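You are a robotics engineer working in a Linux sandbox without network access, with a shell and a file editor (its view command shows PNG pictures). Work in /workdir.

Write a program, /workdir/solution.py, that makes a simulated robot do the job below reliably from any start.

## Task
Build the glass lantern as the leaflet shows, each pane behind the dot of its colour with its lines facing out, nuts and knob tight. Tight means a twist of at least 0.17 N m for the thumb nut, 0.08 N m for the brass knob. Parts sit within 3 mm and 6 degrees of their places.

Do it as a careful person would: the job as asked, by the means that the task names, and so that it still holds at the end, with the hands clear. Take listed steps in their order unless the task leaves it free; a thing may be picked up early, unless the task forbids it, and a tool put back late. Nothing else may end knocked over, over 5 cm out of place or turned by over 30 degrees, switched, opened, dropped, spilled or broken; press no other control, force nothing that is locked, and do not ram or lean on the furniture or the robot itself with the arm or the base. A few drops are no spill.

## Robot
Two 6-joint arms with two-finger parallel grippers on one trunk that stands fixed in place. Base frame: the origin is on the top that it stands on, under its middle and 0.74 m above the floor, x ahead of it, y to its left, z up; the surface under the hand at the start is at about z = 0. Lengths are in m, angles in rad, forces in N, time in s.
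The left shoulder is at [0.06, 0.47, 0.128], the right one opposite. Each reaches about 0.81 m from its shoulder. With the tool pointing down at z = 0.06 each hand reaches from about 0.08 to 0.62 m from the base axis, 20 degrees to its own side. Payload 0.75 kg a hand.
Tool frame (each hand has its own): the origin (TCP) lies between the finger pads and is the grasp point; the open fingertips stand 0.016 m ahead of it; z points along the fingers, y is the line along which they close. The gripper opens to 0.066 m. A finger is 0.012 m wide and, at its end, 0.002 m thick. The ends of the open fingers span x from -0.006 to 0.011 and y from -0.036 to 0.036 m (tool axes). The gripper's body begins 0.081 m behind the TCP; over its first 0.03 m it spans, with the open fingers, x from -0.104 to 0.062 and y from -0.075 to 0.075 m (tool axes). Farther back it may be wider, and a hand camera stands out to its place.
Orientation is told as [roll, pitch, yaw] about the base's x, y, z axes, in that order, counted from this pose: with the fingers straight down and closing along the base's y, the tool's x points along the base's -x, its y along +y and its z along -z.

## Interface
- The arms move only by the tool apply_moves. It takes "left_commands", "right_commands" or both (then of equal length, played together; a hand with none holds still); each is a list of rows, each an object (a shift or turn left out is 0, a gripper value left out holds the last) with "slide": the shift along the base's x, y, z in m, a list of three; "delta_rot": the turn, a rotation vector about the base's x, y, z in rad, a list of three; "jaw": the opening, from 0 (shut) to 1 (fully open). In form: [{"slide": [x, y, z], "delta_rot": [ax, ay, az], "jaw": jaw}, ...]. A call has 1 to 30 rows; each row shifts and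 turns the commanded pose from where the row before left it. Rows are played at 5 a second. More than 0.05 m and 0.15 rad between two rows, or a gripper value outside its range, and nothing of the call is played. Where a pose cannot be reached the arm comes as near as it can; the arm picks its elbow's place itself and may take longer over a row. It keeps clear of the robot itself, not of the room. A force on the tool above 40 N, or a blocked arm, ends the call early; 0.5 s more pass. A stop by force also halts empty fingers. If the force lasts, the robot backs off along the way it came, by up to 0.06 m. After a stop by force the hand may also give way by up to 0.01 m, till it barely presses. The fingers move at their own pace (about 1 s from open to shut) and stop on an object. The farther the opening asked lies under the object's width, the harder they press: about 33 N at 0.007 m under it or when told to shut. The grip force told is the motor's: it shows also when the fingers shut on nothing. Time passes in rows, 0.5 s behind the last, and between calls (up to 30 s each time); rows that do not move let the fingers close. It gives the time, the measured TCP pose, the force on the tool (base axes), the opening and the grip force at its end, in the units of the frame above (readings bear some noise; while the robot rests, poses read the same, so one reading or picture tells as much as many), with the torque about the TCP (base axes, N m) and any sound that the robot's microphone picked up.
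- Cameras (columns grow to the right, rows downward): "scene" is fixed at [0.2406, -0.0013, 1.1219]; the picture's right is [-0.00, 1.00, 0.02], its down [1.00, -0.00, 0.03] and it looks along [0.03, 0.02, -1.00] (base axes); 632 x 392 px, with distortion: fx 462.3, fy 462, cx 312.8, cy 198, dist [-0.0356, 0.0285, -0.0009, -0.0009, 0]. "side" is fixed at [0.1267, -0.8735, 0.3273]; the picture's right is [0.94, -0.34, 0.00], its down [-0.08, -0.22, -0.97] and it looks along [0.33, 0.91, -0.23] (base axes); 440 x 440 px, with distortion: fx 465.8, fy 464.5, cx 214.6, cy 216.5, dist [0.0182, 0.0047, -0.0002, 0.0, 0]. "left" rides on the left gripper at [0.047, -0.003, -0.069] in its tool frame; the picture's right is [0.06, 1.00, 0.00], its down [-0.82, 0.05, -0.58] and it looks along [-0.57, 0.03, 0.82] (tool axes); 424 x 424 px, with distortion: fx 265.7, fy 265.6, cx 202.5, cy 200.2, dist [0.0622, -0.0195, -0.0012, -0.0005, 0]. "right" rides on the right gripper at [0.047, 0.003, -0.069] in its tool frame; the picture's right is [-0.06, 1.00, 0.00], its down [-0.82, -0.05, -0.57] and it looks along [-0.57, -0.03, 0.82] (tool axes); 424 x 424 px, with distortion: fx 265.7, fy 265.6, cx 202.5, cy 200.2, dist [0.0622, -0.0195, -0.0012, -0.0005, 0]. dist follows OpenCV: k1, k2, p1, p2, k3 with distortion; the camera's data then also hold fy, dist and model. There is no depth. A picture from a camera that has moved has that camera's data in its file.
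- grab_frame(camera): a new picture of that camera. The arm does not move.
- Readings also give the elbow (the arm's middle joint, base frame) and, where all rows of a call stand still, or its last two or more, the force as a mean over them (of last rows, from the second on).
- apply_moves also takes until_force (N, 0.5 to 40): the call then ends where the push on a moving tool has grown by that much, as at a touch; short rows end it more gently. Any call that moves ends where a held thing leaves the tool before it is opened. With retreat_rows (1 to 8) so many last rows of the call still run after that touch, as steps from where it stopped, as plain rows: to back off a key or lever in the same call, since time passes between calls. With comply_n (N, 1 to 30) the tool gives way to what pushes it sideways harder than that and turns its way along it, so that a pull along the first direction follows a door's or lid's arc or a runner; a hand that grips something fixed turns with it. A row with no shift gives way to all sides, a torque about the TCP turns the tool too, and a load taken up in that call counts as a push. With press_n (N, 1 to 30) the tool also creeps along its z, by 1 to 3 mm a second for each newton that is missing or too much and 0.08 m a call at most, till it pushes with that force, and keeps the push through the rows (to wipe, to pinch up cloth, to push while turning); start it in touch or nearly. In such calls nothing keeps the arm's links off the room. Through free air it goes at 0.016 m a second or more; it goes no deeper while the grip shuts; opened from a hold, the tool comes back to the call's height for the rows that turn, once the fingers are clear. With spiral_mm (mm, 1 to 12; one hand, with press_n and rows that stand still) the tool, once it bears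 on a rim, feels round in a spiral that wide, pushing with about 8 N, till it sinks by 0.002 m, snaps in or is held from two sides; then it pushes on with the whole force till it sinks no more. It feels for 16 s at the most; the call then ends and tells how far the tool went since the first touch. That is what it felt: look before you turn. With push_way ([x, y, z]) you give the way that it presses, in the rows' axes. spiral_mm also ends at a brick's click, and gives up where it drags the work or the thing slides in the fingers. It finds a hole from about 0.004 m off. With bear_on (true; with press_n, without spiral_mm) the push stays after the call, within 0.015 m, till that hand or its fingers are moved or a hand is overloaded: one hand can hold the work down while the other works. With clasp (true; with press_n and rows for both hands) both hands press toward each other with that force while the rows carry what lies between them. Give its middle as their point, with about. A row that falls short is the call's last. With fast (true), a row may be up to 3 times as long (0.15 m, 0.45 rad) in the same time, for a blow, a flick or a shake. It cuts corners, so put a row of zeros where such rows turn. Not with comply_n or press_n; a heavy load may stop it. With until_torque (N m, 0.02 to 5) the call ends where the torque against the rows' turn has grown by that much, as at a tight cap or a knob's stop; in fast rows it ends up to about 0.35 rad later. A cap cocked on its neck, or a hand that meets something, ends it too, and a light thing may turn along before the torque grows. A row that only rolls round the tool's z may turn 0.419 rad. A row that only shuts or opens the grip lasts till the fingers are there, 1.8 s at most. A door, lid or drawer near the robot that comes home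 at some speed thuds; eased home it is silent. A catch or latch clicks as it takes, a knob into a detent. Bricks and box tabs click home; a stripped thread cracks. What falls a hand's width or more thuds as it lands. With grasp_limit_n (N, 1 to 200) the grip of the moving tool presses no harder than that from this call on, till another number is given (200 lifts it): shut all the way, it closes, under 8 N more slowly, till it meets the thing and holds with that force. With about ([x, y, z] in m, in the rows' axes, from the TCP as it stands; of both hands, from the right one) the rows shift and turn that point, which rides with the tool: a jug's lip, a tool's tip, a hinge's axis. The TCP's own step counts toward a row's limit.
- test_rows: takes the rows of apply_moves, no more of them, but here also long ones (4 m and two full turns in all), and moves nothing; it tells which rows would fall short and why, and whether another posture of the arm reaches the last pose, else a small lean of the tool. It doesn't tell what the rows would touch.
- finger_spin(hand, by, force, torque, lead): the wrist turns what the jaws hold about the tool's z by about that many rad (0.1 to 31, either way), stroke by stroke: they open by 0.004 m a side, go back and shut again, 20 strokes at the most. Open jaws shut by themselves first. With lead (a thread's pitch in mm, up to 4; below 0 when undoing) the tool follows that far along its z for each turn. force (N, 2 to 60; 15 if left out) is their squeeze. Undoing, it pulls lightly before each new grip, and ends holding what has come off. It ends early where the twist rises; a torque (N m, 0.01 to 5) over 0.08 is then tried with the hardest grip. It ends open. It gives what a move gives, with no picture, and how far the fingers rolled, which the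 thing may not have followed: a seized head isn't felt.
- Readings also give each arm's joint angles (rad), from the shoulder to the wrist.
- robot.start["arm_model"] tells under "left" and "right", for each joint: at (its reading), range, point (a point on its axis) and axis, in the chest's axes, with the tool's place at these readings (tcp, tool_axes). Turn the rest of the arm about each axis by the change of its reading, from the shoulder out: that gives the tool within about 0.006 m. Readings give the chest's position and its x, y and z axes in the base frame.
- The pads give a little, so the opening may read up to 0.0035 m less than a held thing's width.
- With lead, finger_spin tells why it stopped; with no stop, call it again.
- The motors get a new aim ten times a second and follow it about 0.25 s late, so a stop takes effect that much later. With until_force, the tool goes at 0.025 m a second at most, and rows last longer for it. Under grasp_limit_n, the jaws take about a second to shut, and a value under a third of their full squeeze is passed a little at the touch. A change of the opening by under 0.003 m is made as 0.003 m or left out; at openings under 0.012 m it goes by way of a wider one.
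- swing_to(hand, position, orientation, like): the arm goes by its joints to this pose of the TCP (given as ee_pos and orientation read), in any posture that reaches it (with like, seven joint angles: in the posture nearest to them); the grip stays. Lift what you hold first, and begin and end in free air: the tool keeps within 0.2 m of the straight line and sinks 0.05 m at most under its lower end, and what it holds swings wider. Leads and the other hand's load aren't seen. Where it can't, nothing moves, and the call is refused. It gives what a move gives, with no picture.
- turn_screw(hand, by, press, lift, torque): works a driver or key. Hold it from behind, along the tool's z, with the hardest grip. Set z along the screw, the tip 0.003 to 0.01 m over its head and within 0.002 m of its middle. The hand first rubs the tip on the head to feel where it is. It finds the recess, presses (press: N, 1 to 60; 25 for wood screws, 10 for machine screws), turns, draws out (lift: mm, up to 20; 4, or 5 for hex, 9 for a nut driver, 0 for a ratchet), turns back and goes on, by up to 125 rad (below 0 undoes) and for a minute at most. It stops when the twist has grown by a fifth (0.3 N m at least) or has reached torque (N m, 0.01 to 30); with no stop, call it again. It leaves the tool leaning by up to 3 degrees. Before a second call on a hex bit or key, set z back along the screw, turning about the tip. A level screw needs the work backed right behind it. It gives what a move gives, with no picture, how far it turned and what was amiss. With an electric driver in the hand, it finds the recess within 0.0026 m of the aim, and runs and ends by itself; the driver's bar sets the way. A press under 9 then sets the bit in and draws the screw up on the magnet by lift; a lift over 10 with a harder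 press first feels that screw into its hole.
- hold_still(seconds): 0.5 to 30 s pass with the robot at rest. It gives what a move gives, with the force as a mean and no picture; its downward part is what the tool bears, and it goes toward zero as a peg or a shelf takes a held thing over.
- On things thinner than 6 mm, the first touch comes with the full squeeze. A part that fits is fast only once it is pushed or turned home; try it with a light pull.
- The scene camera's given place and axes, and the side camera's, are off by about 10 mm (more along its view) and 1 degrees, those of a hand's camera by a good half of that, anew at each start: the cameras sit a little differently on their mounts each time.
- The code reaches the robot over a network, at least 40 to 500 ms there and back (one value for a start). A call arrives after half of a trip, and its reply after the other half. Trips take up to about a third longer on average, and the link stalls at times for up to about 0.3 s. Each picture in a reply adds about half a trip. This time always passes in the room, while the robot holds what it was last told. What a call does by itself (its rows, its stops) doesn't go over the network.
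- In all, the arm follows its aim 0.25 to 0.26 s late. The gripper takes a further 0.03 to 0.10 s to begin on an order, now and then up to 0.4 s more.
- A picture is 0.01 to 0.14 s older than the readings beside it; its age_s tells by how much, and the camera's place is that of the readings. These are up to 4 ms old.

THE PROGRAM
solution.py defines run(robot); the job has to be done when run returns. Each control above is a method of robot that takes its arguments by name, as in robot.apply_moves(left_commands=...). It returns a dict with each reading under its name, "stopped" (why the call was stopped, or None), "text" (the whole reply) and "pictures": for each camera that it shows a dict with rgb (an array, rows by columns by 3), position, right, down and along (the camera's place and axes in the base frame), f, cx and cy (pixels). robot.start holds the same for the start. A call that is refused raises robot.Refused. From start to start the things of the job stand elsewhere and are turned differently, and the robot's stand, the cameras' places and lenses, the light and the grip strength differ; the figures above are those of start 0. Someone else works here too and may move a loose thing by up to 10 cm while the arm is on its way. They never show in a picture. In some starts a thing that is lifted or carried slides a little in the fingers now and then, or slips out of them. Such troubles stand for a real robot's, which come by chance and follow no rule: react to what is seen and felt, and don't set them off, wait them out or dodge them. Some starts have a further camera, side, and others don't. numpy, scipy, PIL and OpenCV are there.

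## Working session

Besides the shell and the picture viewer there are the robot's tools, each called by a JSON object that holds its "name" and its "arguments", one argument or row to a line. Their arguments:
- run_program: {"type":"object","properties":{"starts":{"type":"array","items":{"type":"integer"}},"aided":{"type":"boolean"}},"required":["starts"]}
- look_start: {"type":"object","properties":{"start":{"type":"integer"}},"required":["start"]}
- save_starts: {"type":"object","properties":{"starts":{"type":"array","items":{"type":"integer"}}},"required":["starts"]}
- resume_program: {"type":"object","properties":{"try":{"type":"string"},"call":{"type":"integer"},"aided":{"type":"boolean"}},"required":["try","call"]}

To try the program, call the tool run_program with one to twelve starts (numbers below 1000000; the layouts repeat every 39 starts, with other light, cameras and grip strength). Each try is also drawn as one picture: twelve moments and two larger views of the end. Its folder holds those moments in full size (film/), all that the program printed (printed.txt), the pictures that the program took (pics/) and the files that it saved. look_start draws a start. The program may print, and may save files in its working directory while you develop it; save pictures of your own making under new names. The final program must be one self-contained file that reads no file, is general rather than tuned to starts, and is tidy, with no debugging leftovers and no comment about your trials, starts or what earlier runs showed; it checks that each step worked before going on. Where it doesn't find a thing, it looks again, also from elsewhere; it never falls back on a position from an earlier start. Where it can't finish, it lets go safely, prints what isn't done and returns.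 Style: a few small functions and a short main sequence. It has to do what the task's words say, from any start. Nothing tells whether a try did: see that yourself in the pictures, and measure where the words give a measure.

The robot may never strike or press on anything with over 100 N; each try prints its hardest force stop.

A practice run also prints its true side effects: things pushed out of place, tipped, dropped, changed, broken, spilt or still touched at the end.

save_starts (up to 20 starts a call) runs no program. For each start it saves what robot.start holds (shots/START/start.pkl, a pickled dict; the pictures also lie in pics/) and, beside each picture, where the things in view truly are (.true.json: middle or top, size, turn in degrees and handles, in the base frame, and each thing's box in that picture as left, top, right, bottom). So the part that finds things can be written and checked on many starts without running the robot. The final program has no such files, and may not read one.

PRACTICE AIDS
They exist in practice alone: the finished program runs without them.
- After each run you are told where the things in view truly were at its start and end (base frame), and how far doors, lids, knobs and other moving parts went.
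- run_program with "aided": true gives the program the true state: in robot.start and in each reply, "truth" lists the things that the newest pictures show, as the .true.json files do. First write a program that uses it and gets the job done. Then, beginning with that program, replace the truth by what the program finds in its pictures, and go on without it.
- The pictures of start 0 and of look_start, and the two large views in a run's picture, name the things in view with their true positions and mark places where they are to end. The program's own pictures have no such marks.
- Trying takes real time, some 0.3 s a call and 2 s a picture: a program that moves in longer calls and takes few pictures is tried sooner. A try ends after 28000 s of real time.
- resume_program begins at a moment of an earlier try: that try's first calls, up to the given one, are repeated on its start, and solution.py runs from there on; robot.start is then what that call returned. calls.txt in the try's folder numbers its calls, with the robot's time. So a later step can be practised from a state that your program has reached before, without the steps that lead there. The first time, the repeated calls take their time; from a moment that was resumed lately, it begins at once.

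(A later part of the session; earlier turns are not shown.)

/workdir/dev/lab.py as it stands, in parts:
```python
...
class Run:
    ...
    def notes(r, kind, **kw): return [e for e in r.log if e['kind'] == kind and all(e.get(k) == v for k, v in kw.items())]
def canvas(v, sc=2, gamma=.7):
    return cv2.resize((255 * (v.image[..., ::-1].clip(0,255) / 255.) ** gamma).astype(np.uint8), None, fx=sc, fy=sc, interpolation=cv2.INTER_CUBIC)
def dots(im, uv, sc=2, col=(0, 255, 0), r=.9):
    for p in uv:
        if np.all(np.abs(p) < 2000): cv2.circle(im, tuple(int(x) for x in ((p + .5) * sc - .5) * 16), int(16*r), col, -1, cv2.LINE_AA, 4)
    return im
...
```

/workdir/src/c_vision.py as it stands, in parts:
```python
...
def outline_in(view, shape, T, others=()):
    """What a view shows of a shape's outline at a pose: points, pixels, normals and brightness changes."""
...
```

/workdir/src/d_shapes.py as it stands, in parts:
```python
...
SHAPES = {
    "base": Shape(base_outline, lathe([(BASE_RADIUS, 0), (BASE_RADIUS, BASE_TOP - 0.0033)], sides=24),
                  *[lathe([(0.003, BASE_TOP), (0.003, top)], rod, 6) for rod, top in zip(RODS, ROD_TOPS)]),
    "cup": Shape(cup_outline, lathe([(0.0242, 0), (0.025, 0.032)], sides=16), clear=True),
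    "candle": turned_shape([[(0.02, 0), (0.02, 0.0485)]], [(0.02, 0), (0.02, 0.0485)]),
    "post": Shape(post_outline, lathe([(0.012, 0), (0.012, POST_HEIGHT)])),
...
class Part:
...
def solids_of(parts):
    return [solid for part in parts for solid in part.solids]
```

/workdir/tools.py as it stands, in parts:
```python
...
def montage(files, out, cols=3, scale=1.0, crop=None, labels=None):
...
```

{"name": "run_program", "arguments": {
  "starts": [7,22,24],
  "aided": true
}}

```text
start 7: the program ran to its end; ended at 731 s after 330 calls; force stops 0; side effects: none; picture: runs/023_start7/film.png
truly, at the start (base frame, m): slate lantern base middle [0.198, -0.024, 0.072], turned -84.0 degrees; grooved post middle [0.219, 0.276, 0.067], turned 29.0 degrees; grooved post middle [0.25, 0.219, 0.067], turned 29.0 degrees; grooved post middle [0.281, 0.162, 0.067], turned 29.0 degrees; grooved post middle [0.272, 0.305, 0.067], turned 29.0 degrees; grooved post middle [0.303, 0.248, 0.067], turned 29.0 degrees; grooved post middle [0.334, 0.191, 0.067], turned 29.0 degrees; red pane middle [0.211, -0.326, 0.062], turned -166.0 degrees; orange pane middle [0.181, -0.21, 0.062], turned -166.0 degrees; yellow pane middle [0.23, -0.404, 0.062], turned -166.0 degrees; green pane middle [0.191, -0.248, 0.062], turned -166.0 degrees; blue pane middle [0.221, -0.365, 0.062], turned -166.0 degrees; purple pane middle [0.201, -0.287, 0.062], turned -166.0 degrees; glass candle cup middle [0.432, 0.037, 0.016], turned 122.0 degrees; votive candle middle [0.599, -0.449, 0.025], turned -63.0 degrees; top ring middle [0.558, 0.256, 0.02], turned -96.0 degrees
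truly, at the end (base frame, m): slate lantern base middle [0.19, -0.019, 0.072], turned -84.0 degrees; grooved post middle [0.133, -0.062, 0.073], turned -141.0 degrees; grooved post middle [0.198, -0.09, 0.073], turned -85.0 degrees; grooved post middle [0.256, -0.048, 0.073], turned -25.0 degrees; grooved post middle [0.248, 0.024, 0.073], turned 38.0 degrees; grooved post middle [0.181, 0.053, 0.073], turned 100.0 degrees; grooved post middle [0.124, 0.009, 0.073], turned 160.0 degrees; red pane middle [0.211, -0.326, 0.062], turned -166.0 degrees; orange pane middle [0.181, -0.21, 0.062], turned -166.0 degrees; yellow pane middle [0.23, -0.404, 0.062], turned -166.0 degrees; green pane middle [0.191, -0.248, 0.062], turned -166.0 degrees; blue pane middle [0.221, -0.365, 0.062], turned -166.0 degrees; purple pane middle [0.201, -0.287, 0.062], turned -166.0 degrees; glass candle cup middle [0.432, 0.037, 0.016], turned 122.0 degrees; votive candle middle [0.599, -0.449, 0.025], turned -63.0 degrees; top ring middle [0.19, -0.019, 0.13], turned -83.0 degrees
  1.29  4.23 -0.54 -0.21  0.04]
  309 fit te/screw ring 0.69 -0.2 1.0 -0.7 0.0 -0.0 0.6
  309 fit standing/screw nut 0.98 -0.0 0.3 0.4 0.0 -0.0 -0.0
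RESULT nut [-0.9  0.6  4.8]
309 PLAN nut  left lean 0.00 q5 -0.03 -> 0.06  (0.8s)
  312 fit standing/take nut 0.87 1.6 0.5 -0.9 0.0 0.0 0.0
  314 fit standing/take nut 0.81 -0.2 -0.2 -0.4 0.0 -0.0 0.0
  316 fit standing/take nut 0.81 -0.0 0.7 0.8 -0.0 -0.0 0.0
  319 fit held/take nut 0.77 0.7 -0.1 -0.2 -1.0 -0.6 0.0
  321 fit held/screw nut 0.81 0.1 -0.2 -0.6 0.4 0.0 -0.0
  321 fit te/screw ring 0.88 1.7 0.0 0.2 0.0 0.0 0.2
  323 fit held/line_up nut 0.74 0.1 0.1 0.1 0.1 0.0 0.0
  323 fit te/line_up ring 0.77 -0.1 -0.0 0.0 -0.0 -0.0 0.1
  325 fit held/line_up nut 0.79 -0.0 -0.1 -0.2 0.0 0.0 -0.0
  325 fit te/line_up ring 0.76 0.0 0.1 -0.2 -0.0 -0.0 0.0
  325 LINED probe [0. 0. 0.] off [-0.61  0.03  3.21] turn 0.0 tilt [0.   0.11] [ 1.  -8.8  4.4]
  327 fit held/screw nut 0.86 0.0 0.0 0.4 -0.3 -0.1 0.0
  327 fit te/screw ring 0.85 -0.3 -0.1 0.2 0.0 -0.0 -0.1
touch [ 0.6 -0.1  5.7] [0.9 2.6 0.7]
  [328] STOP finger_spin the arm has no room for the strokes
SPIN {'by': 6.28, 'lead': 2, 'torque': 0.21} | ['time: 728.0', 'fingers rolled: 2.67', 'strokes: 5', 'stopped: the arm has no room for the strokes'] moved [  -0.37    1.64    0.83   -0.06    3.71 -173.64] [2.4 4.2 0. ] [-0.34, 0.03, 0.0] 0.0227
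  329 fit te/spin ring 0.67 0.2 -2.2 3.0 0.0 -0.0 0.0
  329 fit standing/spin nut 0.74 -0.7 -0.2 -1.6 -0.0 0.0 -0.0
   now at [-0.9  1.4  1.1] tcp [-1.9  3.  20.3]
  [330] STOP apply_moves stopped in row 5 (left hand): the held thing left the tool; the commanded pose is now the measured one
Traceback (most recent call last):
  File "solution.py", line 1250, in run
    try: main(robot)
         ~~~~^^^^^^^
  File "solution.py", line 1387, in main
    screw(bench, bench.loose('nut')[0], on_ring, pose(RODS[k] + .134 * Z), .009, .21, lead)
    ~~~~~^^^^^^^^^^^^^^^^^^^^^^^^^^^^^^^^^^^^^^^^^^^^^^^^^^^^^^^^^^^^^^^^^^^^^^^^^^^^^^^^^^
  File "solution.py", line 1360, in screw
    arm.go(lifted(start, .02), arm.within_reach(lifted(start, .045)), stride=.012, learn=1); print('  after lift', err(arm.within_reach(lifted(start, .045)), arm.tcp))
    ~~~~~~^^^^^^^^^^^^^^^^^^^^^^^^^^^^^^^^^^^^^^^^^^^^^^^^^^^^^^^^^^^^^^^^^^^^^^^^^^^^^^^^^
  File "solution.py", line 292, in go
    raise Trouble(self.reply["stopped"])
<run_path>.Trouble: stopped in row 5 (left hand): the held thing left the tool; the commanded pose is now the measured one

start 22: the program ran to its end; ended at 519 s after 298 calls; force stops 0; side effects: none; picture: runs/023_start22/film.png
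truly, at the start (base frame, m): slate lantern base middle [0.19, -0.006, 0.072], turned -112.0 degrees; grooved post middle [0.235, 0.344, 0.067], turned 12.0 degrees; grooved post middle [0.249, 0.28, 0.067], turned 12.0 degrees; grooved post middle [0.263, 0.217, 0.067], turned 12.0 degrees; grooved post middle [0.294, 0.356, 0.067], turned 12.0 degrees; grooved post middle [0.308, 0.293, 0.067], turned 12.0 degrees; grooved post middle [0.321, 0.229, 0.067], turned 12.0 degrees; red pane middle [0.334, -0.31, 0.062], turned 165.0 degrees; orange pane middle [0.364, -0.194, 0.062], turned 165.0 degrees; yellow pane middle [0.313, -0.387, 0.062], turned 165.0 degrees; green pane middle [0.354, -0.233, 0.062], turned 165.0 degrees; blue pane middle [0.323, -0.349, 0.062], turned 165.0 degrees; purple pane middle [0.344, -0.271, 0.062], turned 165.0 degrees; glass candle cup middle [0.547, -0.465, 0.016], turned -32.0 degrees; votive candle middle [0.46, -0.184, 0.025], turned -2.0 degrees; top ring middle [0.52, 0.354, 0.02], turned -82.0 degrees
truly, at the end (base frame, m): slate lantern base middle [0.186, -0.005, 0.072], turned -115.0 degrees; grooved post middle [0.115, -0.011, 0.073], turned -175.0 degrees; grooved post middle [0.156, -0.07, 0.073], turned -115.0 degrees; grooved post middle [0.228, -0.064, 0.073], turned -55.0 degrees; grooved post middle [0.259, 0.002, 0.073], turned 4.0 degrees; grooved post middle [0.145, 0.054, 0.073], turned 124.0 degrees; red pane middle [0.334, -0.31, 0.062], turned 165.0 degrees; orange pane middle [0.364, -0.194, 0.062], turned 165.0 degrees; yellow pane middle [0.313, -0.387, 0.062], turned 165.0 degrees; green pane middle [0.354, -0.233, 0.062], turned 165.0 degrees; blue pane middle [0.323, -0.349, 0.062], turned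 165.0 degrees; purple pane middle [0.344, -0.271, 0.062], turned 165.0 degrees; glass candle cup middle [0.547, -0.465, 0.016], turned -32.0 degrees; votive candle middle [0.46, -0.184, 0.025], turned -2.0 degrees; top ring middle [0.187, -0.005, 0.13], turned -114.0 degrees; copper cowl middle [0.175, -0.204, 0.023], turned 170.0 degrees
2 0.4
  277 fit held/insert ring 0.61 -0.1 -1.4 -3.1 1.0 0.7 -0.6
  down [-0.7  1.7 -0.1] -0.6 [  4.3 -22.    6. ]
  280 fit base/put base 0.00 0.0 0.0 0.0 -0.0 -0.0 0.0
  280 fit standing/put ring 0.57 -0.5 -1.8 -2.2 0.0 0.0 0.6
RESULT ring [-0.2  1.9 -2.2] 0.6
== checkpoint ring call 280
280 PLAN nut  left lean 0.00 q5 0.04 -> 0.06  (0.9s)
  282 fit standing/take nut 0.85 0.5 -1.4 -2.4 0.0 -0.0 0.0
  284 fit standing/take nut 0.70 0.1 -0.3 0.2 -0.0 0.0 0.0
  286 fit standing/take nut 0.70 -0.6 0.1 1.0 0.0 0.0 0.0
  289 fit held/take nut 0.65 1.3 -1.3 -0.7 -0.7 -0.7 -0.0
  291 fit held/screw nut 0.86 0.0 -0.4 0.2 0.1 0.0 0.0
  291 fit te/screw ring 0.60 0.4 -0.2 1.2 -0.0 0.0 0.8
  293 fit held/line_up nut 0.85 -0.0 0.1 -0.0 0.4 0.1 -0.0
  293 fit te/line_up ring 0.48 0.2 -0.2 0.7 -0.0 0.0 0.2
  293 LINED probe [0. 0. 0.] off [0.45 0.18 1.43] turn 0.0 tilt [-0.74 -0.11] [-3.3 14.8 -3.5]
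  295 fit held/screw nut 0.78 0.0 0.2 0.1 0.1 0.0 -0.0
  295 fit te/screw ring 0.48 -0.5 -0.3 0.3 -0.0 0.0 0.0
touch [1.2 0.4 5.7] [  6.3 -28.9   7.7]
  [296] STOP finger_spin the arm has no room for the strokes
SPIN {'by': 6.28, 'lead': 1, 'torque': 0.21} | ['time: 516.3', 'fingers rolled: 2.67', 'strokes: 5', 'stopped: the arm has no room for the strokes'] moved [  -5.78   -0.91   -9.09    1.4    -2.82 -173.09] [-2.2 16.3 -2.5] [-0.44, 0.01, -0.01] 0.0239
  297 fit te/spin ring 0.69 -1.3 4.4 -0.9 0.0 -0.0 -0.0
  297 fit standing/spin nut 0.88 -7.0 4.0 -2.0 0.0 0.0 -0.0
   now at [-3.1 -3.4  4.6] tcp [-1.9 -4.4 15.4]
  [298] STOP apply_moves stopped in row 7 (left hand): the held thing left the tool; the commanded pose is now the measured one
Traceback (most recent call last):
  File "solution.py", line 1250, in run
    try: main(robot)
         ~~~~^^^^^^^
  File "solution.py", line 1387, in main
    screw(bench, bench.loose('nut')[0], on_ring, pose(RODS[k] + .134 * Z), .009, .21, lead)
    ~~~~~^^^^^^^^^^^^^^^^^^^^^^^^^^^^^^^^^^^^^^^^^^^^^^^^^^^^^^^^^^^^^^^^^^^^^^^^^^^^^^^^^^
  File "solution.py", line 1360, in screw
    arm.go(lifted(start, .02), arm.within_reach(lifted(start, .045)), stride=.012, learn=1); print('  after lift', err(arm.within_reach(lifted(start, .045)), arm.tcp))
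    ~~~~~~^^^^^^^^^^^^^^^^^^^^^^^^^^^^^^^^^^^^^^^^^^^^^^^^^^^^^^^^^^^^^^^^^^^^^^^^^^^^^^^^^
  File "solution.py", line 292, in go
    raise Trouble(self.reply["stopped"])
<run_path>.Trouble: stopped in row 7 (left hand): the held thing left the tool; the commanded pose is now the measured one

start 24: the program ran to its end; ended at 558 s after 302 calls; force stops 0; side effects: none; picture: runs/023_start24/film.png
truly, at the start (base frame, m): slate lantern base middle [0.181, 0.02, 0.072], turned 12.0 degrees; grooved post middle [0.261, 0.353, 0.067], turned -19.0 degrees; grooved post middle [0.24, 0.292, 0.067], turned -19.0 degrees; grooved post middle [0.219, 0.23, 0.067], turned -19.0 degrees; grooved post middle [0.318, 0.334, 0.067], turned -19.0 degrees; grooved post middle [0.297, 0.272, 0.067], turned -19.0 degrees; grooved post middle [0.276, 0.211, 0.067], turned -19.0 degrees; red pane middle [0.305, -0.322, 0.062], turned 170.0 degrees; orange pane middle [0.326, -0.203, 0.062], turned 170.0 degrees; yellow pane middle [0.291, -0.4, 0.062], turned 170.0 degrees; green pane middle [0.319, -0.243, 0.062], turned 170.0 degrees; blue pane middle [0.298, -0.361, 0.062], turned 170.0 degrees; purple pane middle [0.312, -0.282, 0.062], turned 170.0 degrees; glass candle cup middle [0.444, 0.044, 0.016], turned 136.0 degrees; votive candle middle [0.166, -0.177, 0.025], turned -35.0 degrees; top ring middle [0.596, 0.352, 0.02], turned -107.0 degrees
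truly, at the end (base frame, m): slate lantern base middle [0.181, 0.022, 0.072], turned 13.0 degrees; grooved post middle [0.23, -0.031, 0.073], turned -47.0 degrees; grooved post middle [0.251, 0.038, 0.073], turned 13.0 degrees; grooved post middle [0.202, 0.09, 0.073], turned 74.0 degrees; grooved post middle [0.131, 0.074, 0.073], turned 134.0 degrees; grooved post middle [0.111, 0.005, 0.073], turned -167.0 degrees; grooved post middle [0.16, -0.048, 0.073], turned -107.0 degrees; red pane middle [0.305, -0.322, 0.062], turned 170.0 degrees; orange pane middle [0.326, -0.203, 0.062], turned 170.0 degrees; yellow pane middle [0.291, -0.4, 0.062], turned 170.0 degrees; green pane middle [0.319, -0.243, 0.062], turned 170.0 degrees; blue pane middle [0.298, -0.361, 0.062], turned 170.0 degrees; purple pane middle [0.312, -0.282, 0.062], turned 170.0 degrees; glass candle cup middle [0.444, 0.044, 0.016], turned 136.0 degrees; votive candle middle [0.166, -0.177, 0.025], turned -35.0 degrees; top ring middle [0.181, 0.021, 0.13], turned -167.0 degrees
ke nut 0.88 0.2 0.2 -2.0 0.0 0.0 -0.0
  282 fit standing/take nut 0.82 0.2 -0.1 -0.2 -0.0 0.0 -0.0
  284 fit standing/take nut 0.68 0.0 -0.2 0.1 -0.0 0.0 -0.0
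  287 fit held/take nut 0.72 0.1 0.4 0.7 3.3 1.7 0.0
  289 fit held/screw nut 0.74 0.0 0.2 0.2 -0.3 -0.1 0.0
  289 fit te/screw ring 0.58 -0.2 0.3 -1.1 0.0 0.0 -0.2
  291 fit held/line_up nut 0.78 -0.1 -0.0 0.1 -0.2 -0.1 0.0
  291 fit te/line_up ring 0.71 0.7 -0.5 0.2 -0.0 -0.0 -0.0
  293 fit held/line_up nut 0.77 -0.0 -0.0 0.1 -0.5 -0.2 0.0
  293 fit te/line_up ring 0.70 -0.1 -0.0 -0.2 -0.0 0.0 0.0
  295 fit held/line_up nut 0.75 0.0 -0.0 0.1 -0.4 -0.1 -0.0
  295 fit te/line_up ring 0.86 1.4 -1.1 -2.5 -0.0 -0.0 0.0
  297 fit held/line_up nut 0.76 0.0 0.0 0.0 -0.1 -0.0 0.0
  297 fit te/line_up ring 0.87 -0.1 0.3 -0.0 -0.0 -0.0 0.0
  297 LINED probe [0. 0. 0.] off [-0.73 -0.67  5.52] turn 0.0 tilt [-0.37  0.28] [ 0.6 -2.8  6.1]
  299 fit held/screw nut 0.80 -0.3 0.8 -0.1 0.0 0.0 -0.0
  299 fit te/screw ring 0.87 -0.2 0.3 0.7 -0.0 -0.0 0.0
touch [-0.9  0.1  6.9] [  6.  -10.6  16.3]
  [300] STOP finger_spin the arm has no room for the strokes
SPIN {'by': 6.28, 'lead': 1, 'torque': 0.21} | ['time: 556.0', 'fingers rolled: 2.67', 'strokes: 5', 'stopped: the arm has no room for the strokes'] moved [  -1.78    2.83    9.02    2.2    -5.54 -166.66] [-1.6  5.3 -0.8] [-0.35, -0.2, 0.06] 0.0239
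  301 fit te/spin ring 0.67 -2.9 1.6 3.0 -0.0 -0.0 0.1
  301 fit standing/spin nut 0.87 -0.7 0.1 -0.2 -0.0 -0.0 0.0
   now at [ 1.5 -1.5  3.8] tcp [ 0.4  0.1 28.9]
  [302] STOP apply_moves stopped in row 3 (left hand): the held thing left the tool; the commanded pose is now the measured one
Traceback (most recent call last):
  File "solution.py", line 1250, in run
    try: main(robot)
         ~~~~^^^^^^^
  File "solution.py", line 1387, in main
    screw(bench, bench.loose('nut')[0], on_ring, pose(RODS[k] + .134 * Z), .009, .21, lead)
    ~~~~~^^^^^^^^^^^^^^^^^^^^^^^^^^^^^^^^^^^^^^^^^^^^^^^^^^^^^^^^^^^^^^^^^^^^^^^^^^^^^^^^^^
  File "solution.py", line 1360, in screw
    arm.go(lifted(start, .02), arm.within_reach(lifted(start, .045)), stride=.012, learn=1); print('  after lift', err(arm.within_reach(lifted(start, .045)), arm.tcp))
    ~~~~~~^^^^^^^^^^^^^^^^^^^^^^^^^^^^^^^^^^^^^^^^^^^^^^^^^^^^^^^^^^^^^^^^^^^^^^^^^^^^^^^^^
  File "solution.py", line 292, in go
    raise Trouble(self.reply["stopped"])
<run_path>.Trouble: stopped in row 3 (left hand): the held thing left the tool; the commanded pose is now the measured one
```

```bash
cd /workdir; for s in 7 22 24; do echo == $s; grep -v " fit " runs/023_start$s/printed.txt | cut -c1-230 | head -60; done
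```

```text
== 7
left 1.00/22.8 0.97/2.3 0.97/7.8 1.00/0.6 1.00/0.4 0.98/0.3 0.95/0.7 0.99/0.7
right 0.92/18.8 0.85/2.4 1.00/6.4 0.95/0.6 0.98/0.6 1.00/0.7 1.00/1.0 0.92/1.3
cap [array([ 0.418 , -0.3365, -0.0012])]
nut [array([0.242 , 0.1393, 0.0136]), array([0.1822, 0.2439, 0.0137]), array([0.2216, 0.1995, 0.0139])]
knob [array([ 0.3372, -0.3307, -0.0009])]
== checkpoint found call 100
100 PLAN post  left lean 0.24 q5 0.14 -> 2.60  (0.1s)
  124 LINED probe [0. 0. 0.] off [ 0.33 -1.18  4.35] turn 0.2 tilt [-0.16  0.01] [  4.  -28.9  10.2]
  down [-0.3 -1.1 -0.3] 3.6 [ 0.3 -1.3  6.6]
RESULT post [-0.3 -1.  -0.9] 3.5
131 PLAN post  left lean 0.46 q5 1.42 -> -2.54  (0.1s)
  147 LINED probe [0. 0. 0.] off [-0.16 -0.22  5.76] turn -0.2 tilt [-0.44 -0.2 ] [-5.7 14.7 -5.1]
  down [-0.8  2.  -1.1] 0.0 [ 2.5 -7.2  9.5]
RESULT post [ 0.2  1.  -0.8] -0.4
154 PLAN post  left lean -0.35 q5 -0.98 -> 0.02  (0.1s)
  175 LINED probe [0. 0. 0.] off [ 0.39 -0.71  3.9 ] turn -0.2 tilt [ 0.21 -0.05] [  8.4 -26.4   9.2]
  down [-0.7 -1.4 -1.3] -0.2 [ 0.9 -0.5 11.8]
RESULT post [-0.7  0.9 -1.7] -0.6
184 PLAN post  left lean -0.12 q5 0.47 -> -0.22  (0.1s)
  203 LINED probe [0. 0. 0.] off [ 0.73 -0.43  3.31] turn 0.1 tilt [-0.07  0.11] [  9.  -23.9   9.8]
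  down [-0.6  0.2 -0.2] 0.4 [ 1.6 -2.2  5.7]
RESULT post [-0.2 -0.3 -1.1] 1.0
210 PLAN post  left lean 0.00 q5 1.11 -> -0.57  (0.1s)
  227 LINED probe [0. 0. 0.] off [-0.53  0.16  4.92] turn -0.0 tilt [ 0.04 -0.  ] [  6.  -19.6   6.9]
  down [ 0.6  0.2 -0.7] -0.2 [ 0.5 -1.5 10.6]
RESULT post [ 0.7  0.  -0.8] -0.5
234 PLAN post  left lean 0.00 q5 0.27 -> -2.55  (0.1s)
  247 LINED probe [0. 0. 0.] off [0.1  0.06 2.71] turn 0.0 tilt [-0.01  0.6 ] [  4.9 -24.2   9.6]
  down [-0.1 -1.1 -0.4] -0.4 [  2.3 -11.6  15.2]
RESULT post [-0.1 -0.8 -0.5] -0.2
254 PLAN ring  left lean 0.00 q5 1.23 -> 0.07  (0.0s)
  274 LINED probe [0. 0. 0.] off [0.53 0.11 3.03] turn -0.4 tilt [0.02 0.23] [  3.4 -24.2   3.8]
  278 LINED probe [0. 0. 0.] off [-0.5  -0.16  5.82] turn 0.1 tilt [-0.19 -0.12] [  1.7 -14.1   4.3]
  down [-0.8 -0.2  0.2] 0.4 [ 0.2 -3.   6.4]
RESULT ring [-0.6  0.1 -1.7] 0.4
== checkpoint ring call 285
no plan nut
285 PLAN nut  left lean 0.00 q5 -2.38 -> 0.06  (0.3s)
  303 LINED probe [0. 0. 0.] off [ 0.34 -0.81  5.21] turn 0.0 tilt [-0.03 -0.02] [  3.2 -10.2   4.4]
touch [ 0.3 -1.1  7.5] [  6.8 -14.9  13. ]
  [306] STOP finger_spin the force on the tool changed by as much as was asked; the commanded pose is now the measured one
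SPIN {'by': 6.28, 'lead': 1.5, 'torque': 0.21} | ['time: 655.3', 'stopped: the force on the tool changed by as much as was asked; the commanded pose is now the measured one', 'fingers rolled: 2.635', 'strokes: 3'] moved [  -1.59  
   now at [-1.2 -0.9  3.6] tcp [ 1.1 -3.2 30.4]
  after lift [-0.39  1.29  4.23 -0.54 -0.21  0.04]
RESULT nut [-0.9  0.6  4.8]
309 PLAN nut  left lean 0.00 q5 -0.03 -> 0.06  (0.8s)
  325 LINED probe [0. 0. 0.] off [-0.61  0.03  3.21] turn 0.0 tilt [0.   0.11] [ 1.  -8.8  4.4]
touch [ 0.6 -0.1  5.7] [0.9 2.6 0.7]
  [328] STOP finger_spin the arm has no room for the strokes
SPIN {'by': 6.28, 'lead': 2, 'torque': 0.21} | ['time: 728.0', 'fingers rolled: 2.67', 'strokes: 5', 'stopped: the arm has no room for the strokes'] moved [  -0.37    1.64    0.83   -0.06    3.71 -173.64] [2.4 4.2 0. ] [-0.34, 0.0
   now at [-0.9  1.4  1.1] tcp [-1.9  3.  20.3]
  [330] STOP apply_moves stopped in row 5 (left hand): the held thing left the tool; the commanded pose is now the measured one
Traceback (most recent call last):
  File "solution.py", line 1250, in run
    try: main(robot)
         ~~~~^^^^^^^
  File "solution.py", line 1387, in main
    screw(bench, bench.loose('nut')[0], on_ring, pose(RODS[k] + .134 * Z), .009, .21, lead)
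    ~~~~~^^^^^^^^^^^^^^^^^^^^^^^^^^^^^^^^^^^^^^^^^^^^^^^^^^^^^^^^^^^^^^^^^^^^^^^^^^^^^^^^^^
  File "solution.py", line 1360, in screw
== 22
left 1.00/12.3 0.96/3.3 0.99/3.5 1.00/0.6 1.00/0.6 1.00/0.4 0.98/0.7 0.97/0.5
right 0.98/8.7 0.85/0.9 1.00/4.0 0.98/0.8 1.00/0.3 1.00/0.7 0.97/0.7 0.95/0.3
cap [array([ 0.1758, -0.203 ,  0.0003])]
nut [array([ 0.3952,  0.1621, -0.0008]), array([0.1832, 0.2765, 0.0135]), array([0.1855, 0.3289, 0.0125])]
knob [array([ 0.5617, -0.2996,  0.0009])]
== checkpoint found call 100
100 PLAN post  left lean 0.00 q5 -2.40 -> -0.01  (0.1s)
  122 LINED probe [0. 0. 0.] off [-0.65  0.39  4.04] turn 0.3 tilt [0.23 0.12] [  3.3 -25.6   9. ]
  down [ 0.1 -0.   0.4] 1.0 [ 0.9 -2.1  5.9]
RESULT post [ 0.2  0.3 -1. ] -0.3
129 PLAN post  left lean 0.35 q5 1.70 -> -2.41  (0.1s)
  147 LINED probe [0. 0. 0.] off [-0.02  0.07  2.61] turn 0.2 tilt [ 0.02 -0.09] [  6.7 -25.7   9.9]
  down [-1.2 -0.5  0.9] -0.3 [ 3.8 -8.5  9.5]
RESULT post [-0.3 -0.2  1.2] -0.7
154 PLAN post  left lean 0.35 q5 2.62 -> -2.56  (0.1s)
  173 LINED probe [0. 0. 0.] off [0.36 0.02 4.59] turn 0.1 tilt [0.27 0.15] [ 10.  -24.9   9.5]
  down [-0.8  0.7 -0.1] -0.2 [ 1.6 -3.   8.8]
RESULT post [-0.5  0.1  0.3] 0.4
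180 PLAN post  left lean -0.12 q5 0.45 -> -0.26  (0.1s)
  203 LINED probe [0. 0. 0.] off [ 1.03 -0.29  4.17] turn 0.0 tilt [0.11 0.27] [ 10.2 -24.1  11.4]
  down [-0.3  1.2  0.3] -0.2 [-0.1 -0.3  7. ]
RESULT post [-0.6  1.  -2.3] -1.5
210 PLAN post  left lean 0.00 q5 1.53 -> -0.02  (0.1s)
  225 LINED probe [0. 0. 0.] off [-0.05 -0.6   4.14] turn -0.1 tilt [0.12 0.03] [  6.6 -17.4   6.9]
  down [0.4 0.7 0.1] -1.4 [ 0.4 -1.3  9.3]
RESULT post [ 0.3  0.8 -0.5] -1.1
232 PLAN post  left lean 0.00 q5 1.93 -> -0.71  (0.1s)
  249 LINED probe [0. 0. 0.] off [ 0.49 -0.31  3.62] turn -0.1 tilt [-0.37 -0.2 ] [  5.4 -17.4   7.5]
  down [-0.5 -1.7  0.1] 0.4 [ 0.2 -4.9 10.8]
RESULT post [ 0.4 -0.4 -0.3] -0.3
256 PLAN ring  left lean 0.00 q5 0.02 -> -0.48  (0.0s)
  269 LINED probe [0. 0. 0.] off [-0.35  0.67  1.98] turn 0.1 tilt [ 0.51 -0.05] [  5.  -25.2   4.5]
  273 LINED probe [0. 0. 0.] off [0.55 0.17 2.3 ] turn 0.3 tilt [0.48 0.45] [ 0.  -1.9 -2. ]
  down [-0.7  1.7 -0.1] -0.6 [  4.3 -22.    6. ]
RESULT ring [-0.2  1.9 -2.2] 0.6
== checkpoint ring call 280
280 PLAN nut  left lean 0.00 q5 0.04 -> 0.06  (0.9s)
  293 LINED probe [0. 0. 0.] off [0.45 0.18 1.43] turn 0.0 tilt [-0.74 -0.11] [-3.3 14.8 -3.5]
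touch [1.2 0.4 5.7] [  6.3 -28.9   7.7]
  [296] STOP finger_spin the arm has no room for the strokes
SPIN {'by': 6.28, 'lead': 1, 'torque': 0.21} | ['time: 516.3', 'fingers rolled: 2.67', 'strokes: 5', 'stopped: the arm has no room for the strokes'] moved [  -5.78   -0.91   -9.09    1.4    -2.82 -173.09] [-2.2 16.3 -2.5] [-0.44, 
   now at [-3.1 -3.4  4.6] tcp [-1.9 -4.4 15.4]
  [298] STOP apply_moves stopped in row 7 (left hand): the held thing left the tool; the commanded pose is now the measured one
Traceback (most recent call last):
  File "solution.py", line 1250, in run
    try: main(robot)
         ~~~~^^^^^^^
  File "solution.py", line 1387, in main
    screw(bench, bench.loose('nut')[0], on_ring, pose(RODS[k] + .134 * Z), .009, .21, lead)
    ~~~~~^^^^^^^^^^^^^^^^^^^^^^^^^^^^^^^^^^^^^^^^^^^^^^^^^^^^^^^^^^^^^^^^^^^^^^^^^^^^^^^^^^
  File "solution.py", line 1360, in screw
    arm.go(lifted(start, .02), arm.within_reach(lifted(start, .045)), stride=.012, learn=1); print('  after lift', err(arm.within_reach(lifted(start, .045)), arm.tcp))
    ~~~~~~^^^^^^^^^^^^^^^^^^^^^^^^^^^^^^^^^^^^^^^^^^^^^^^^^^^^^^^^^^^^^^^^^^^^^^^^^^^^^^^^^
  File "solution.py", line 292, in go
    raise Trouble(self.reply["stopped"])
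<run_path>.Trouble: stopped in row 7 (left hand): the held thing left the tool; the commanded pose is now the measured one
== 24
left 0.98/39.5 0.96/4.6 0.97/9.1 1.00/1.5 1.00/0.6 1.00/1.4 0.95/0.7 0.99/0.9
right 0.98/15.8 0.89/1.2 1.00/4.4 0.99/0.2 1.00/0.7 1.00/0.8 0.96/0.5 0.96/0.6
cap [array([ 0.3905, -0.1111, -0.0009])]
nut [array([0.1979, 0.3073, 0.0146]), array([0.1775, 0.2507, 0.0155]), array([0.2178, 0.3637, 0.0144])]
knob [array([ 0.5181, -0.3485, -0.0011])]
== checkpoint found call 100
100 PLAN post  left lean -0.24 q5 -0.28 -> -0.46  (0.1s)
  121 LINED probe [0. 0. 0.] off [ 0.5  -0.08  3.56] turn -0.0 tilt [-0.09  0.07] [  8.2 -26.3  10.3]
  down [-0.4 -0.  -0.7] 0.1 [ 0.6 -0.7  8.7]
RESULT post [-0.8  0.2 -1.8] -0.3
128 PLAN post  left lean 0.00 q5 -0.19 -> -1.09  (0.1s)
  145 LINED probe [0. 0. 0.] off [ 0.85 -0.1   3.78] turn 0.2 tilt [-0.17  0.14] [  8.6 -15.9   5. ]
  down [ 0.2 -0.3 -0.3] -0.1 [-0.3 -1.   7.7]
RESULT post [-0.6  0.3 -3. ] -0.2
152 PLAN post  left lean 0.00 q5 -0.13 -> -1.93  (0.1s)
  173 LINED probe [0. 0. 0.] off [ 0.21 -0.74  4.66] turn 0.0 tilt [-0.2  0.4] [  5.5 -15.1   6.1]
  down [-0.3  0.5 -1.5] 0.0 [ 1.2 -0.6 11.8]
RESULT post [-0.2 -0.1 -1.6] 0.6
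180 PLAN post  left lean 0.00 q5 -0.42 -> 2.34  (0.1s)
  198 LINED probe [0. 0. 0.] off [-0.31 -0.26  3.81] turn -0.1 tilt [-0.62  0.03] [ 1.5 -4.8  6.2]
  down [ 0.5 -1.1 -1.3] -0.2 [ 0.3 -2.4 14. ]
RESULT post [-0.1 -1.4 -1.4] 0.3
205 PLAN post  left lean 0.00 q5 -1.67 -> 0.18  (0.1s)
  221 LINED probe [0. 0. 0.] off [-0.05 -0.29  6.46] turn 0.4 tilt [-0.2  -0.15] [  2.  -23.9   8.3]
  down [ 0.3 -0.9  0.5] 0.1 [-0.7 -3.7  7.7]
RESULT post [ 0.  -0.9 -1.4] 0.1
228 PLAN post  left lean -0.24 q5 -1.31 -> -0.01  (0.1s)
  247 LINED probe [0. 0. 0.] off [0.26 0.51 4.21] turn -0.2 tilt [-0.03  0.06] [  4.3 -27.2  10.3]
  down [-0.8 -0.6 -1.4] -0.1 [-0.7 -0.6  8.2]
RESULT post [-1.1 -0.6 -2.2] -0.2
254 PLAN ring  left lean 0.00 q5 0.51 -> 0.48  (0.0s)
  271 LINED probe [0. 0. 0.] off [0.64 0.13 3.47] turn -0.1 tilt [-0.   -0.13] [ 0.  -2.4  4.9]
  down [-1.  -0.4 -1.8] -0.0 [-0.5 -2.4  7.5]
RESULT ring [-1.9  0.1 -3. ] -0.1
== checkpoint ring call 278
278 PLAN nut  left lean 0.00 q5 0.18 -> -0.04  (0.9s)
  297 LINED probe [0. 0. 0.] off [-0.73 -0.67  5.52] turn 0.0 tilt [-0.37  0.28] [ 0.6 -2.8  6.1]
touch [-0.9  0.1  6.9] [  6.  -10.6  16.3]
  [300] STOP finger_spin the arm has no room for the strokes
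SPIN {'by': 6.28, 'lead': 1, 'torque': 0.21} | ['time: 556.0', 'fingers rolled: 2.67', 'strokes: 5', 'stopped: the arm has no room for the strokes'] moved [  -1.78    2.83    9.02    2.2    -5.54 -166.66] [-1.6  5.3 -0.8] [-0.35, 
   now at [ 1.5 -1.5  3.8] tcp [ 0.4  0.1 28.9]
  [302] STOP apply_moves stopped in row 3 (left hand): the held thing left the tool; the commanded pose is now the measured one
Traceback (most recent call last):
  File "solution.py", line 1250, in run
    try: main(robot)
         ~~~~^^^^^^^
  File "solution.py", line 1387, in main
    screw(bench, bench.loose('nut')[0], on_ring, pose(RODS[k] + .134 * Z), .009, .21, lead)
    ~~~~~^^^^^^^^^^^^^^^^^^^^^^^^^^^^^^^^^^^^^^^^^^^^^^^^^^^^^^^^^^^^^^^^^^^^^^^^^^^^^^^^^^
  File "solution.py", line 1360, in screw
    arm.go(lifted(start, .02), arm.within_reach(lifted(start, .045)), stride=.012, learn=1); print('  after lift', err(arm.within_reach(lifted(start, .045)), arm.tcp))
    ~~~~~~^^^^^^^^^^^^^^^^^^^^^^^^^^^^^^^^^^^^^^^^^^^^^^^^^^^^^^^^^^^^^^^^^^^^^^^^^^^^^^^^^
  File "solution.py", line 292, in go
    raise Trouble(self.reply["stopped"])
<run_path>.Trouble: stopped in row 3 (left hand): the held thing left the tool; the commanded pose is now the measured one
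```

```bash
cd /workdir && cat > tmp/a.py <<'E'
from dev.lab import *
r=Run('023_start7')
V=[e for e in r.notes('view') if e['call']>=295]
print([(e['call'],e['tag']) for e in V])
ims=[canvas(Vw(r,e),1,.75) for e in V if e['call'] in (301,303,305,307,309,321,325,327,329)]
montage(ims,'tmp/m1.png',3,labels=[e['call'] for e in V if e['call'] in (301,303,305,307,309,321,325,327,329)])
for c in (306,328):
    print(r.replies[c][0],r.replies[c][1]); print(r.replies[c][2]['text'])
E
./py tmp/a.py
```

```text
[(295, 'take'), (297, 'screw'), (299, 'line_up'), (301, 'line_up'), (303, 'line_up'), (305, 'screw'), (307, 'spin'), (309, 'screw'), (312, 'take'), (314, 'take'), (316, 'take'), (319, 'take'), (321, 'screw'), (323, 'line_up'), (325, 'line_up'), (327, 'screw'), (329, 'spin')]
finger_spin {'hand': 'left', 'by': 6.28, 'lead': 1.5, 'torque': 0.21}
time: 655.3
left_ee_pos: [0.2595, 0.025, 0.1647]
left_orientation: [-0.075, -0.021, 2.047]
left_ft_force: [-1.8, 5.4, -5.2]
left_wrist_torque: [-0.25, -0.14, -0.02]
left_gripper_width: 0.0656
left_finger_force: 0.0
left_joint angles: [1.18, 0.487, 0.0, 1.089, -0.073, 1.592, -3.06]
left_elbow: [0.1339, 0.2921, 0.3651]
right_ee_pos: [0.2462, -0.5477, 0.2816]
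right_orientation: [-0.011, 0.047, -0.056]
right_ft_force: [-0.5, 0.5, -0.2]
right_wrist_torque: [-0.01, -0.02, -0.01]
right_gripper_width: 0.066
right_finger_force: 0.2
right_joint angles: [-0.372, -0.475, 0.0, 1.847, -0.024, 1.812, -0.321]
right_elbow: [-0.018, -0.4399, 0.4219]
chest position: [0.0001, -0.0001, 0.1281]
chest axes: [[1.0, 0.0, 0.0], [0.0, 1.0, 0.0], [0.0, 0.0, 1.0]]
stopped: the force on the tool changed by as much as was asked; the commanded pose is now the measured one
fingers rolled: 2.635
strokes: 3
finger_spin {'hand': 'left', 'by': 6.28, 'lead': 2, 'torque': 0.21}
time: 728.0
left_ee_pos: [0.1405, 0.0118, 0.1573]
left_orientation: [-0.063, -0.058, 1.799]
left_ft_force: [2.4, 4.2, 0.0]
left_wrist_torque: [-0.34, 0.03, 0.0]
left_gripper_width: 0.0227
left_finger_force: 14.2
left_joint angles: [1.422, 0.426, 0.0, 1.213, -0.058, 1.566, -3.063]
left_elbow: [0.0859, 0.2939, 0.377]
right_ee_pos: [0.2462, -0.5478, 0.2816]
right_orientation: [-0.011, 0.047, -0.056]
right_ft_force: [-0.3, -0.8, -0.2]
right_wrist_torque: [-0.02, 0.01, -0.01]
right_gripper_width: 0.066
right_finger_force: 0.2
right_joint angles: [-0.372, -0.475, 0.0, 1.847, -0.024, 1.812, -0.321]
right_elbow: [-0.018, -0.4399, 0.4219]
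chest position: [0.0001, -0.0001, 0.1281]
chest axes: [[1.0, 0.0, 0.0], [0.0, 1.0, 0.0], [0.0, 0.0, 1.0]]
fingers rolled: 2.67
strokes: 5
stopped: the arm has no room for the strokes
```

View /workdir/tmp/m1.png

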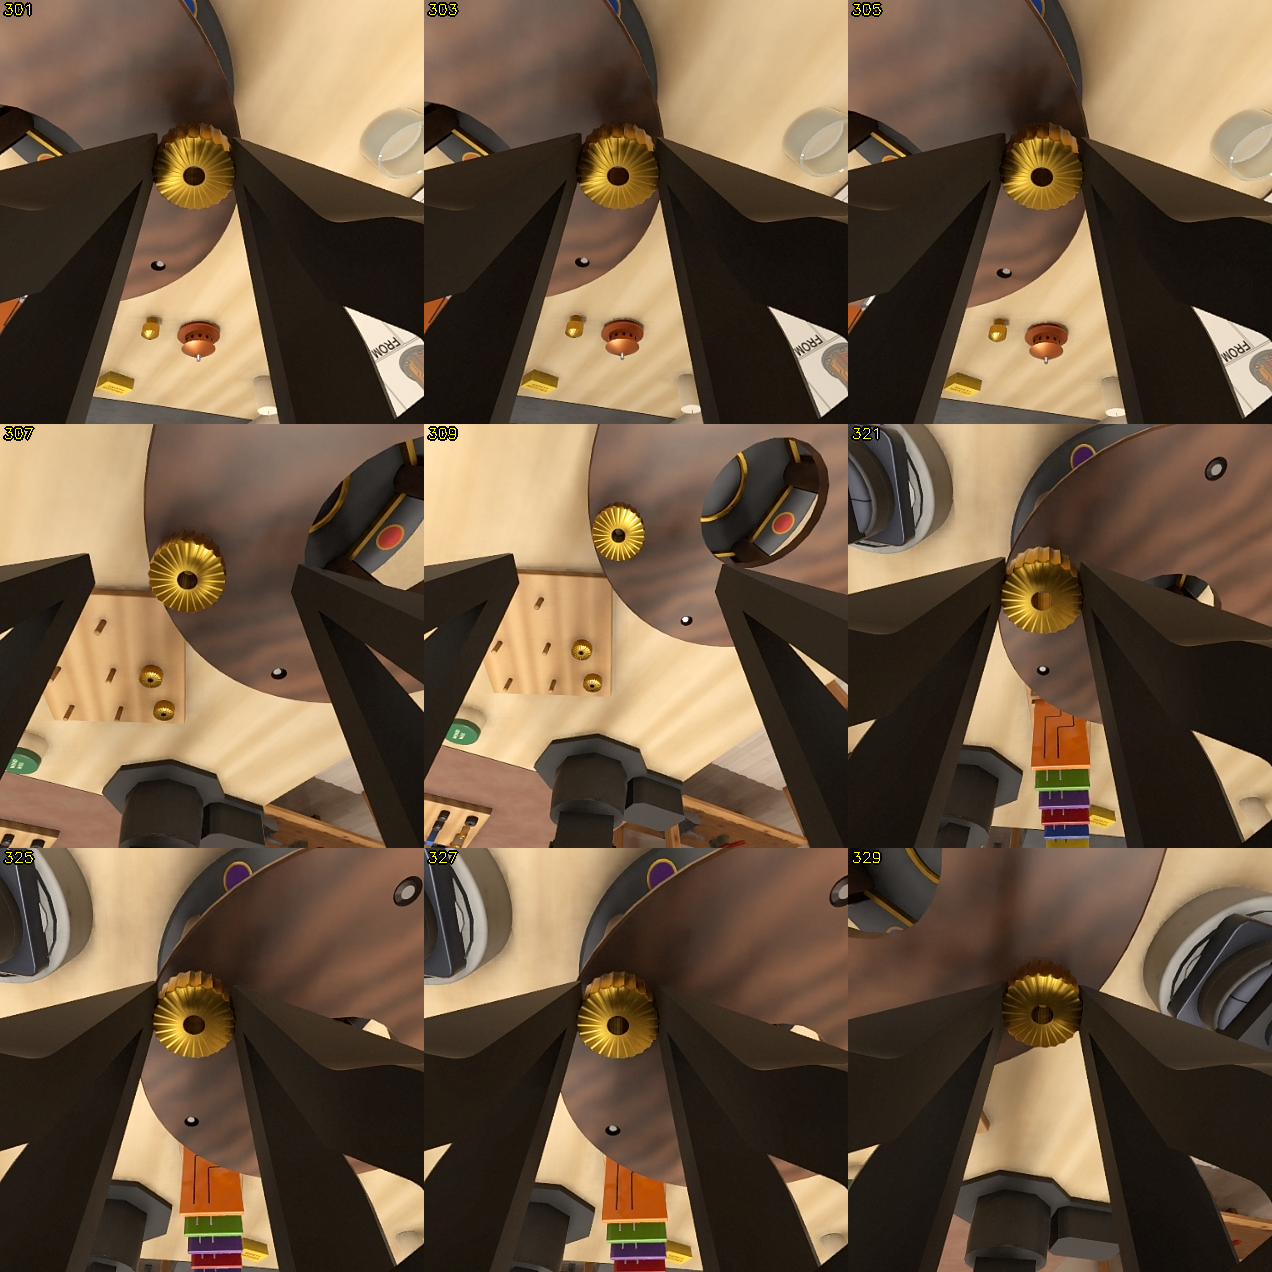

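```bash
cd /workdir
cat > tmp/a.py <<'E'
from dev.lab import *
ims=[];labs=[]
for n,calls in ((7,(309,329)),(22,(291,297)),(24,(293,301))):
    r=Run('023_start%d'%n)
    for f in r.notes('fit',what='ring'):
        if f['call'] in calls:
            v=Vw(r,f['view']);o=solids_of([Part(*x) for x in f['parts']]);uv=outline_in(v,SHAPES['ring'],f['T'],o)[1]
            ims.append(dots(canvas(v,1.5,.6),uv,1.5,r=1.1));labs.append('%d %d %.2f'%(n,f['call'],f['share']))
montage(ims,'tmp/m1.png',3,labels=labs)
E
./py tmp/a.py
```

```text
(no output)
```

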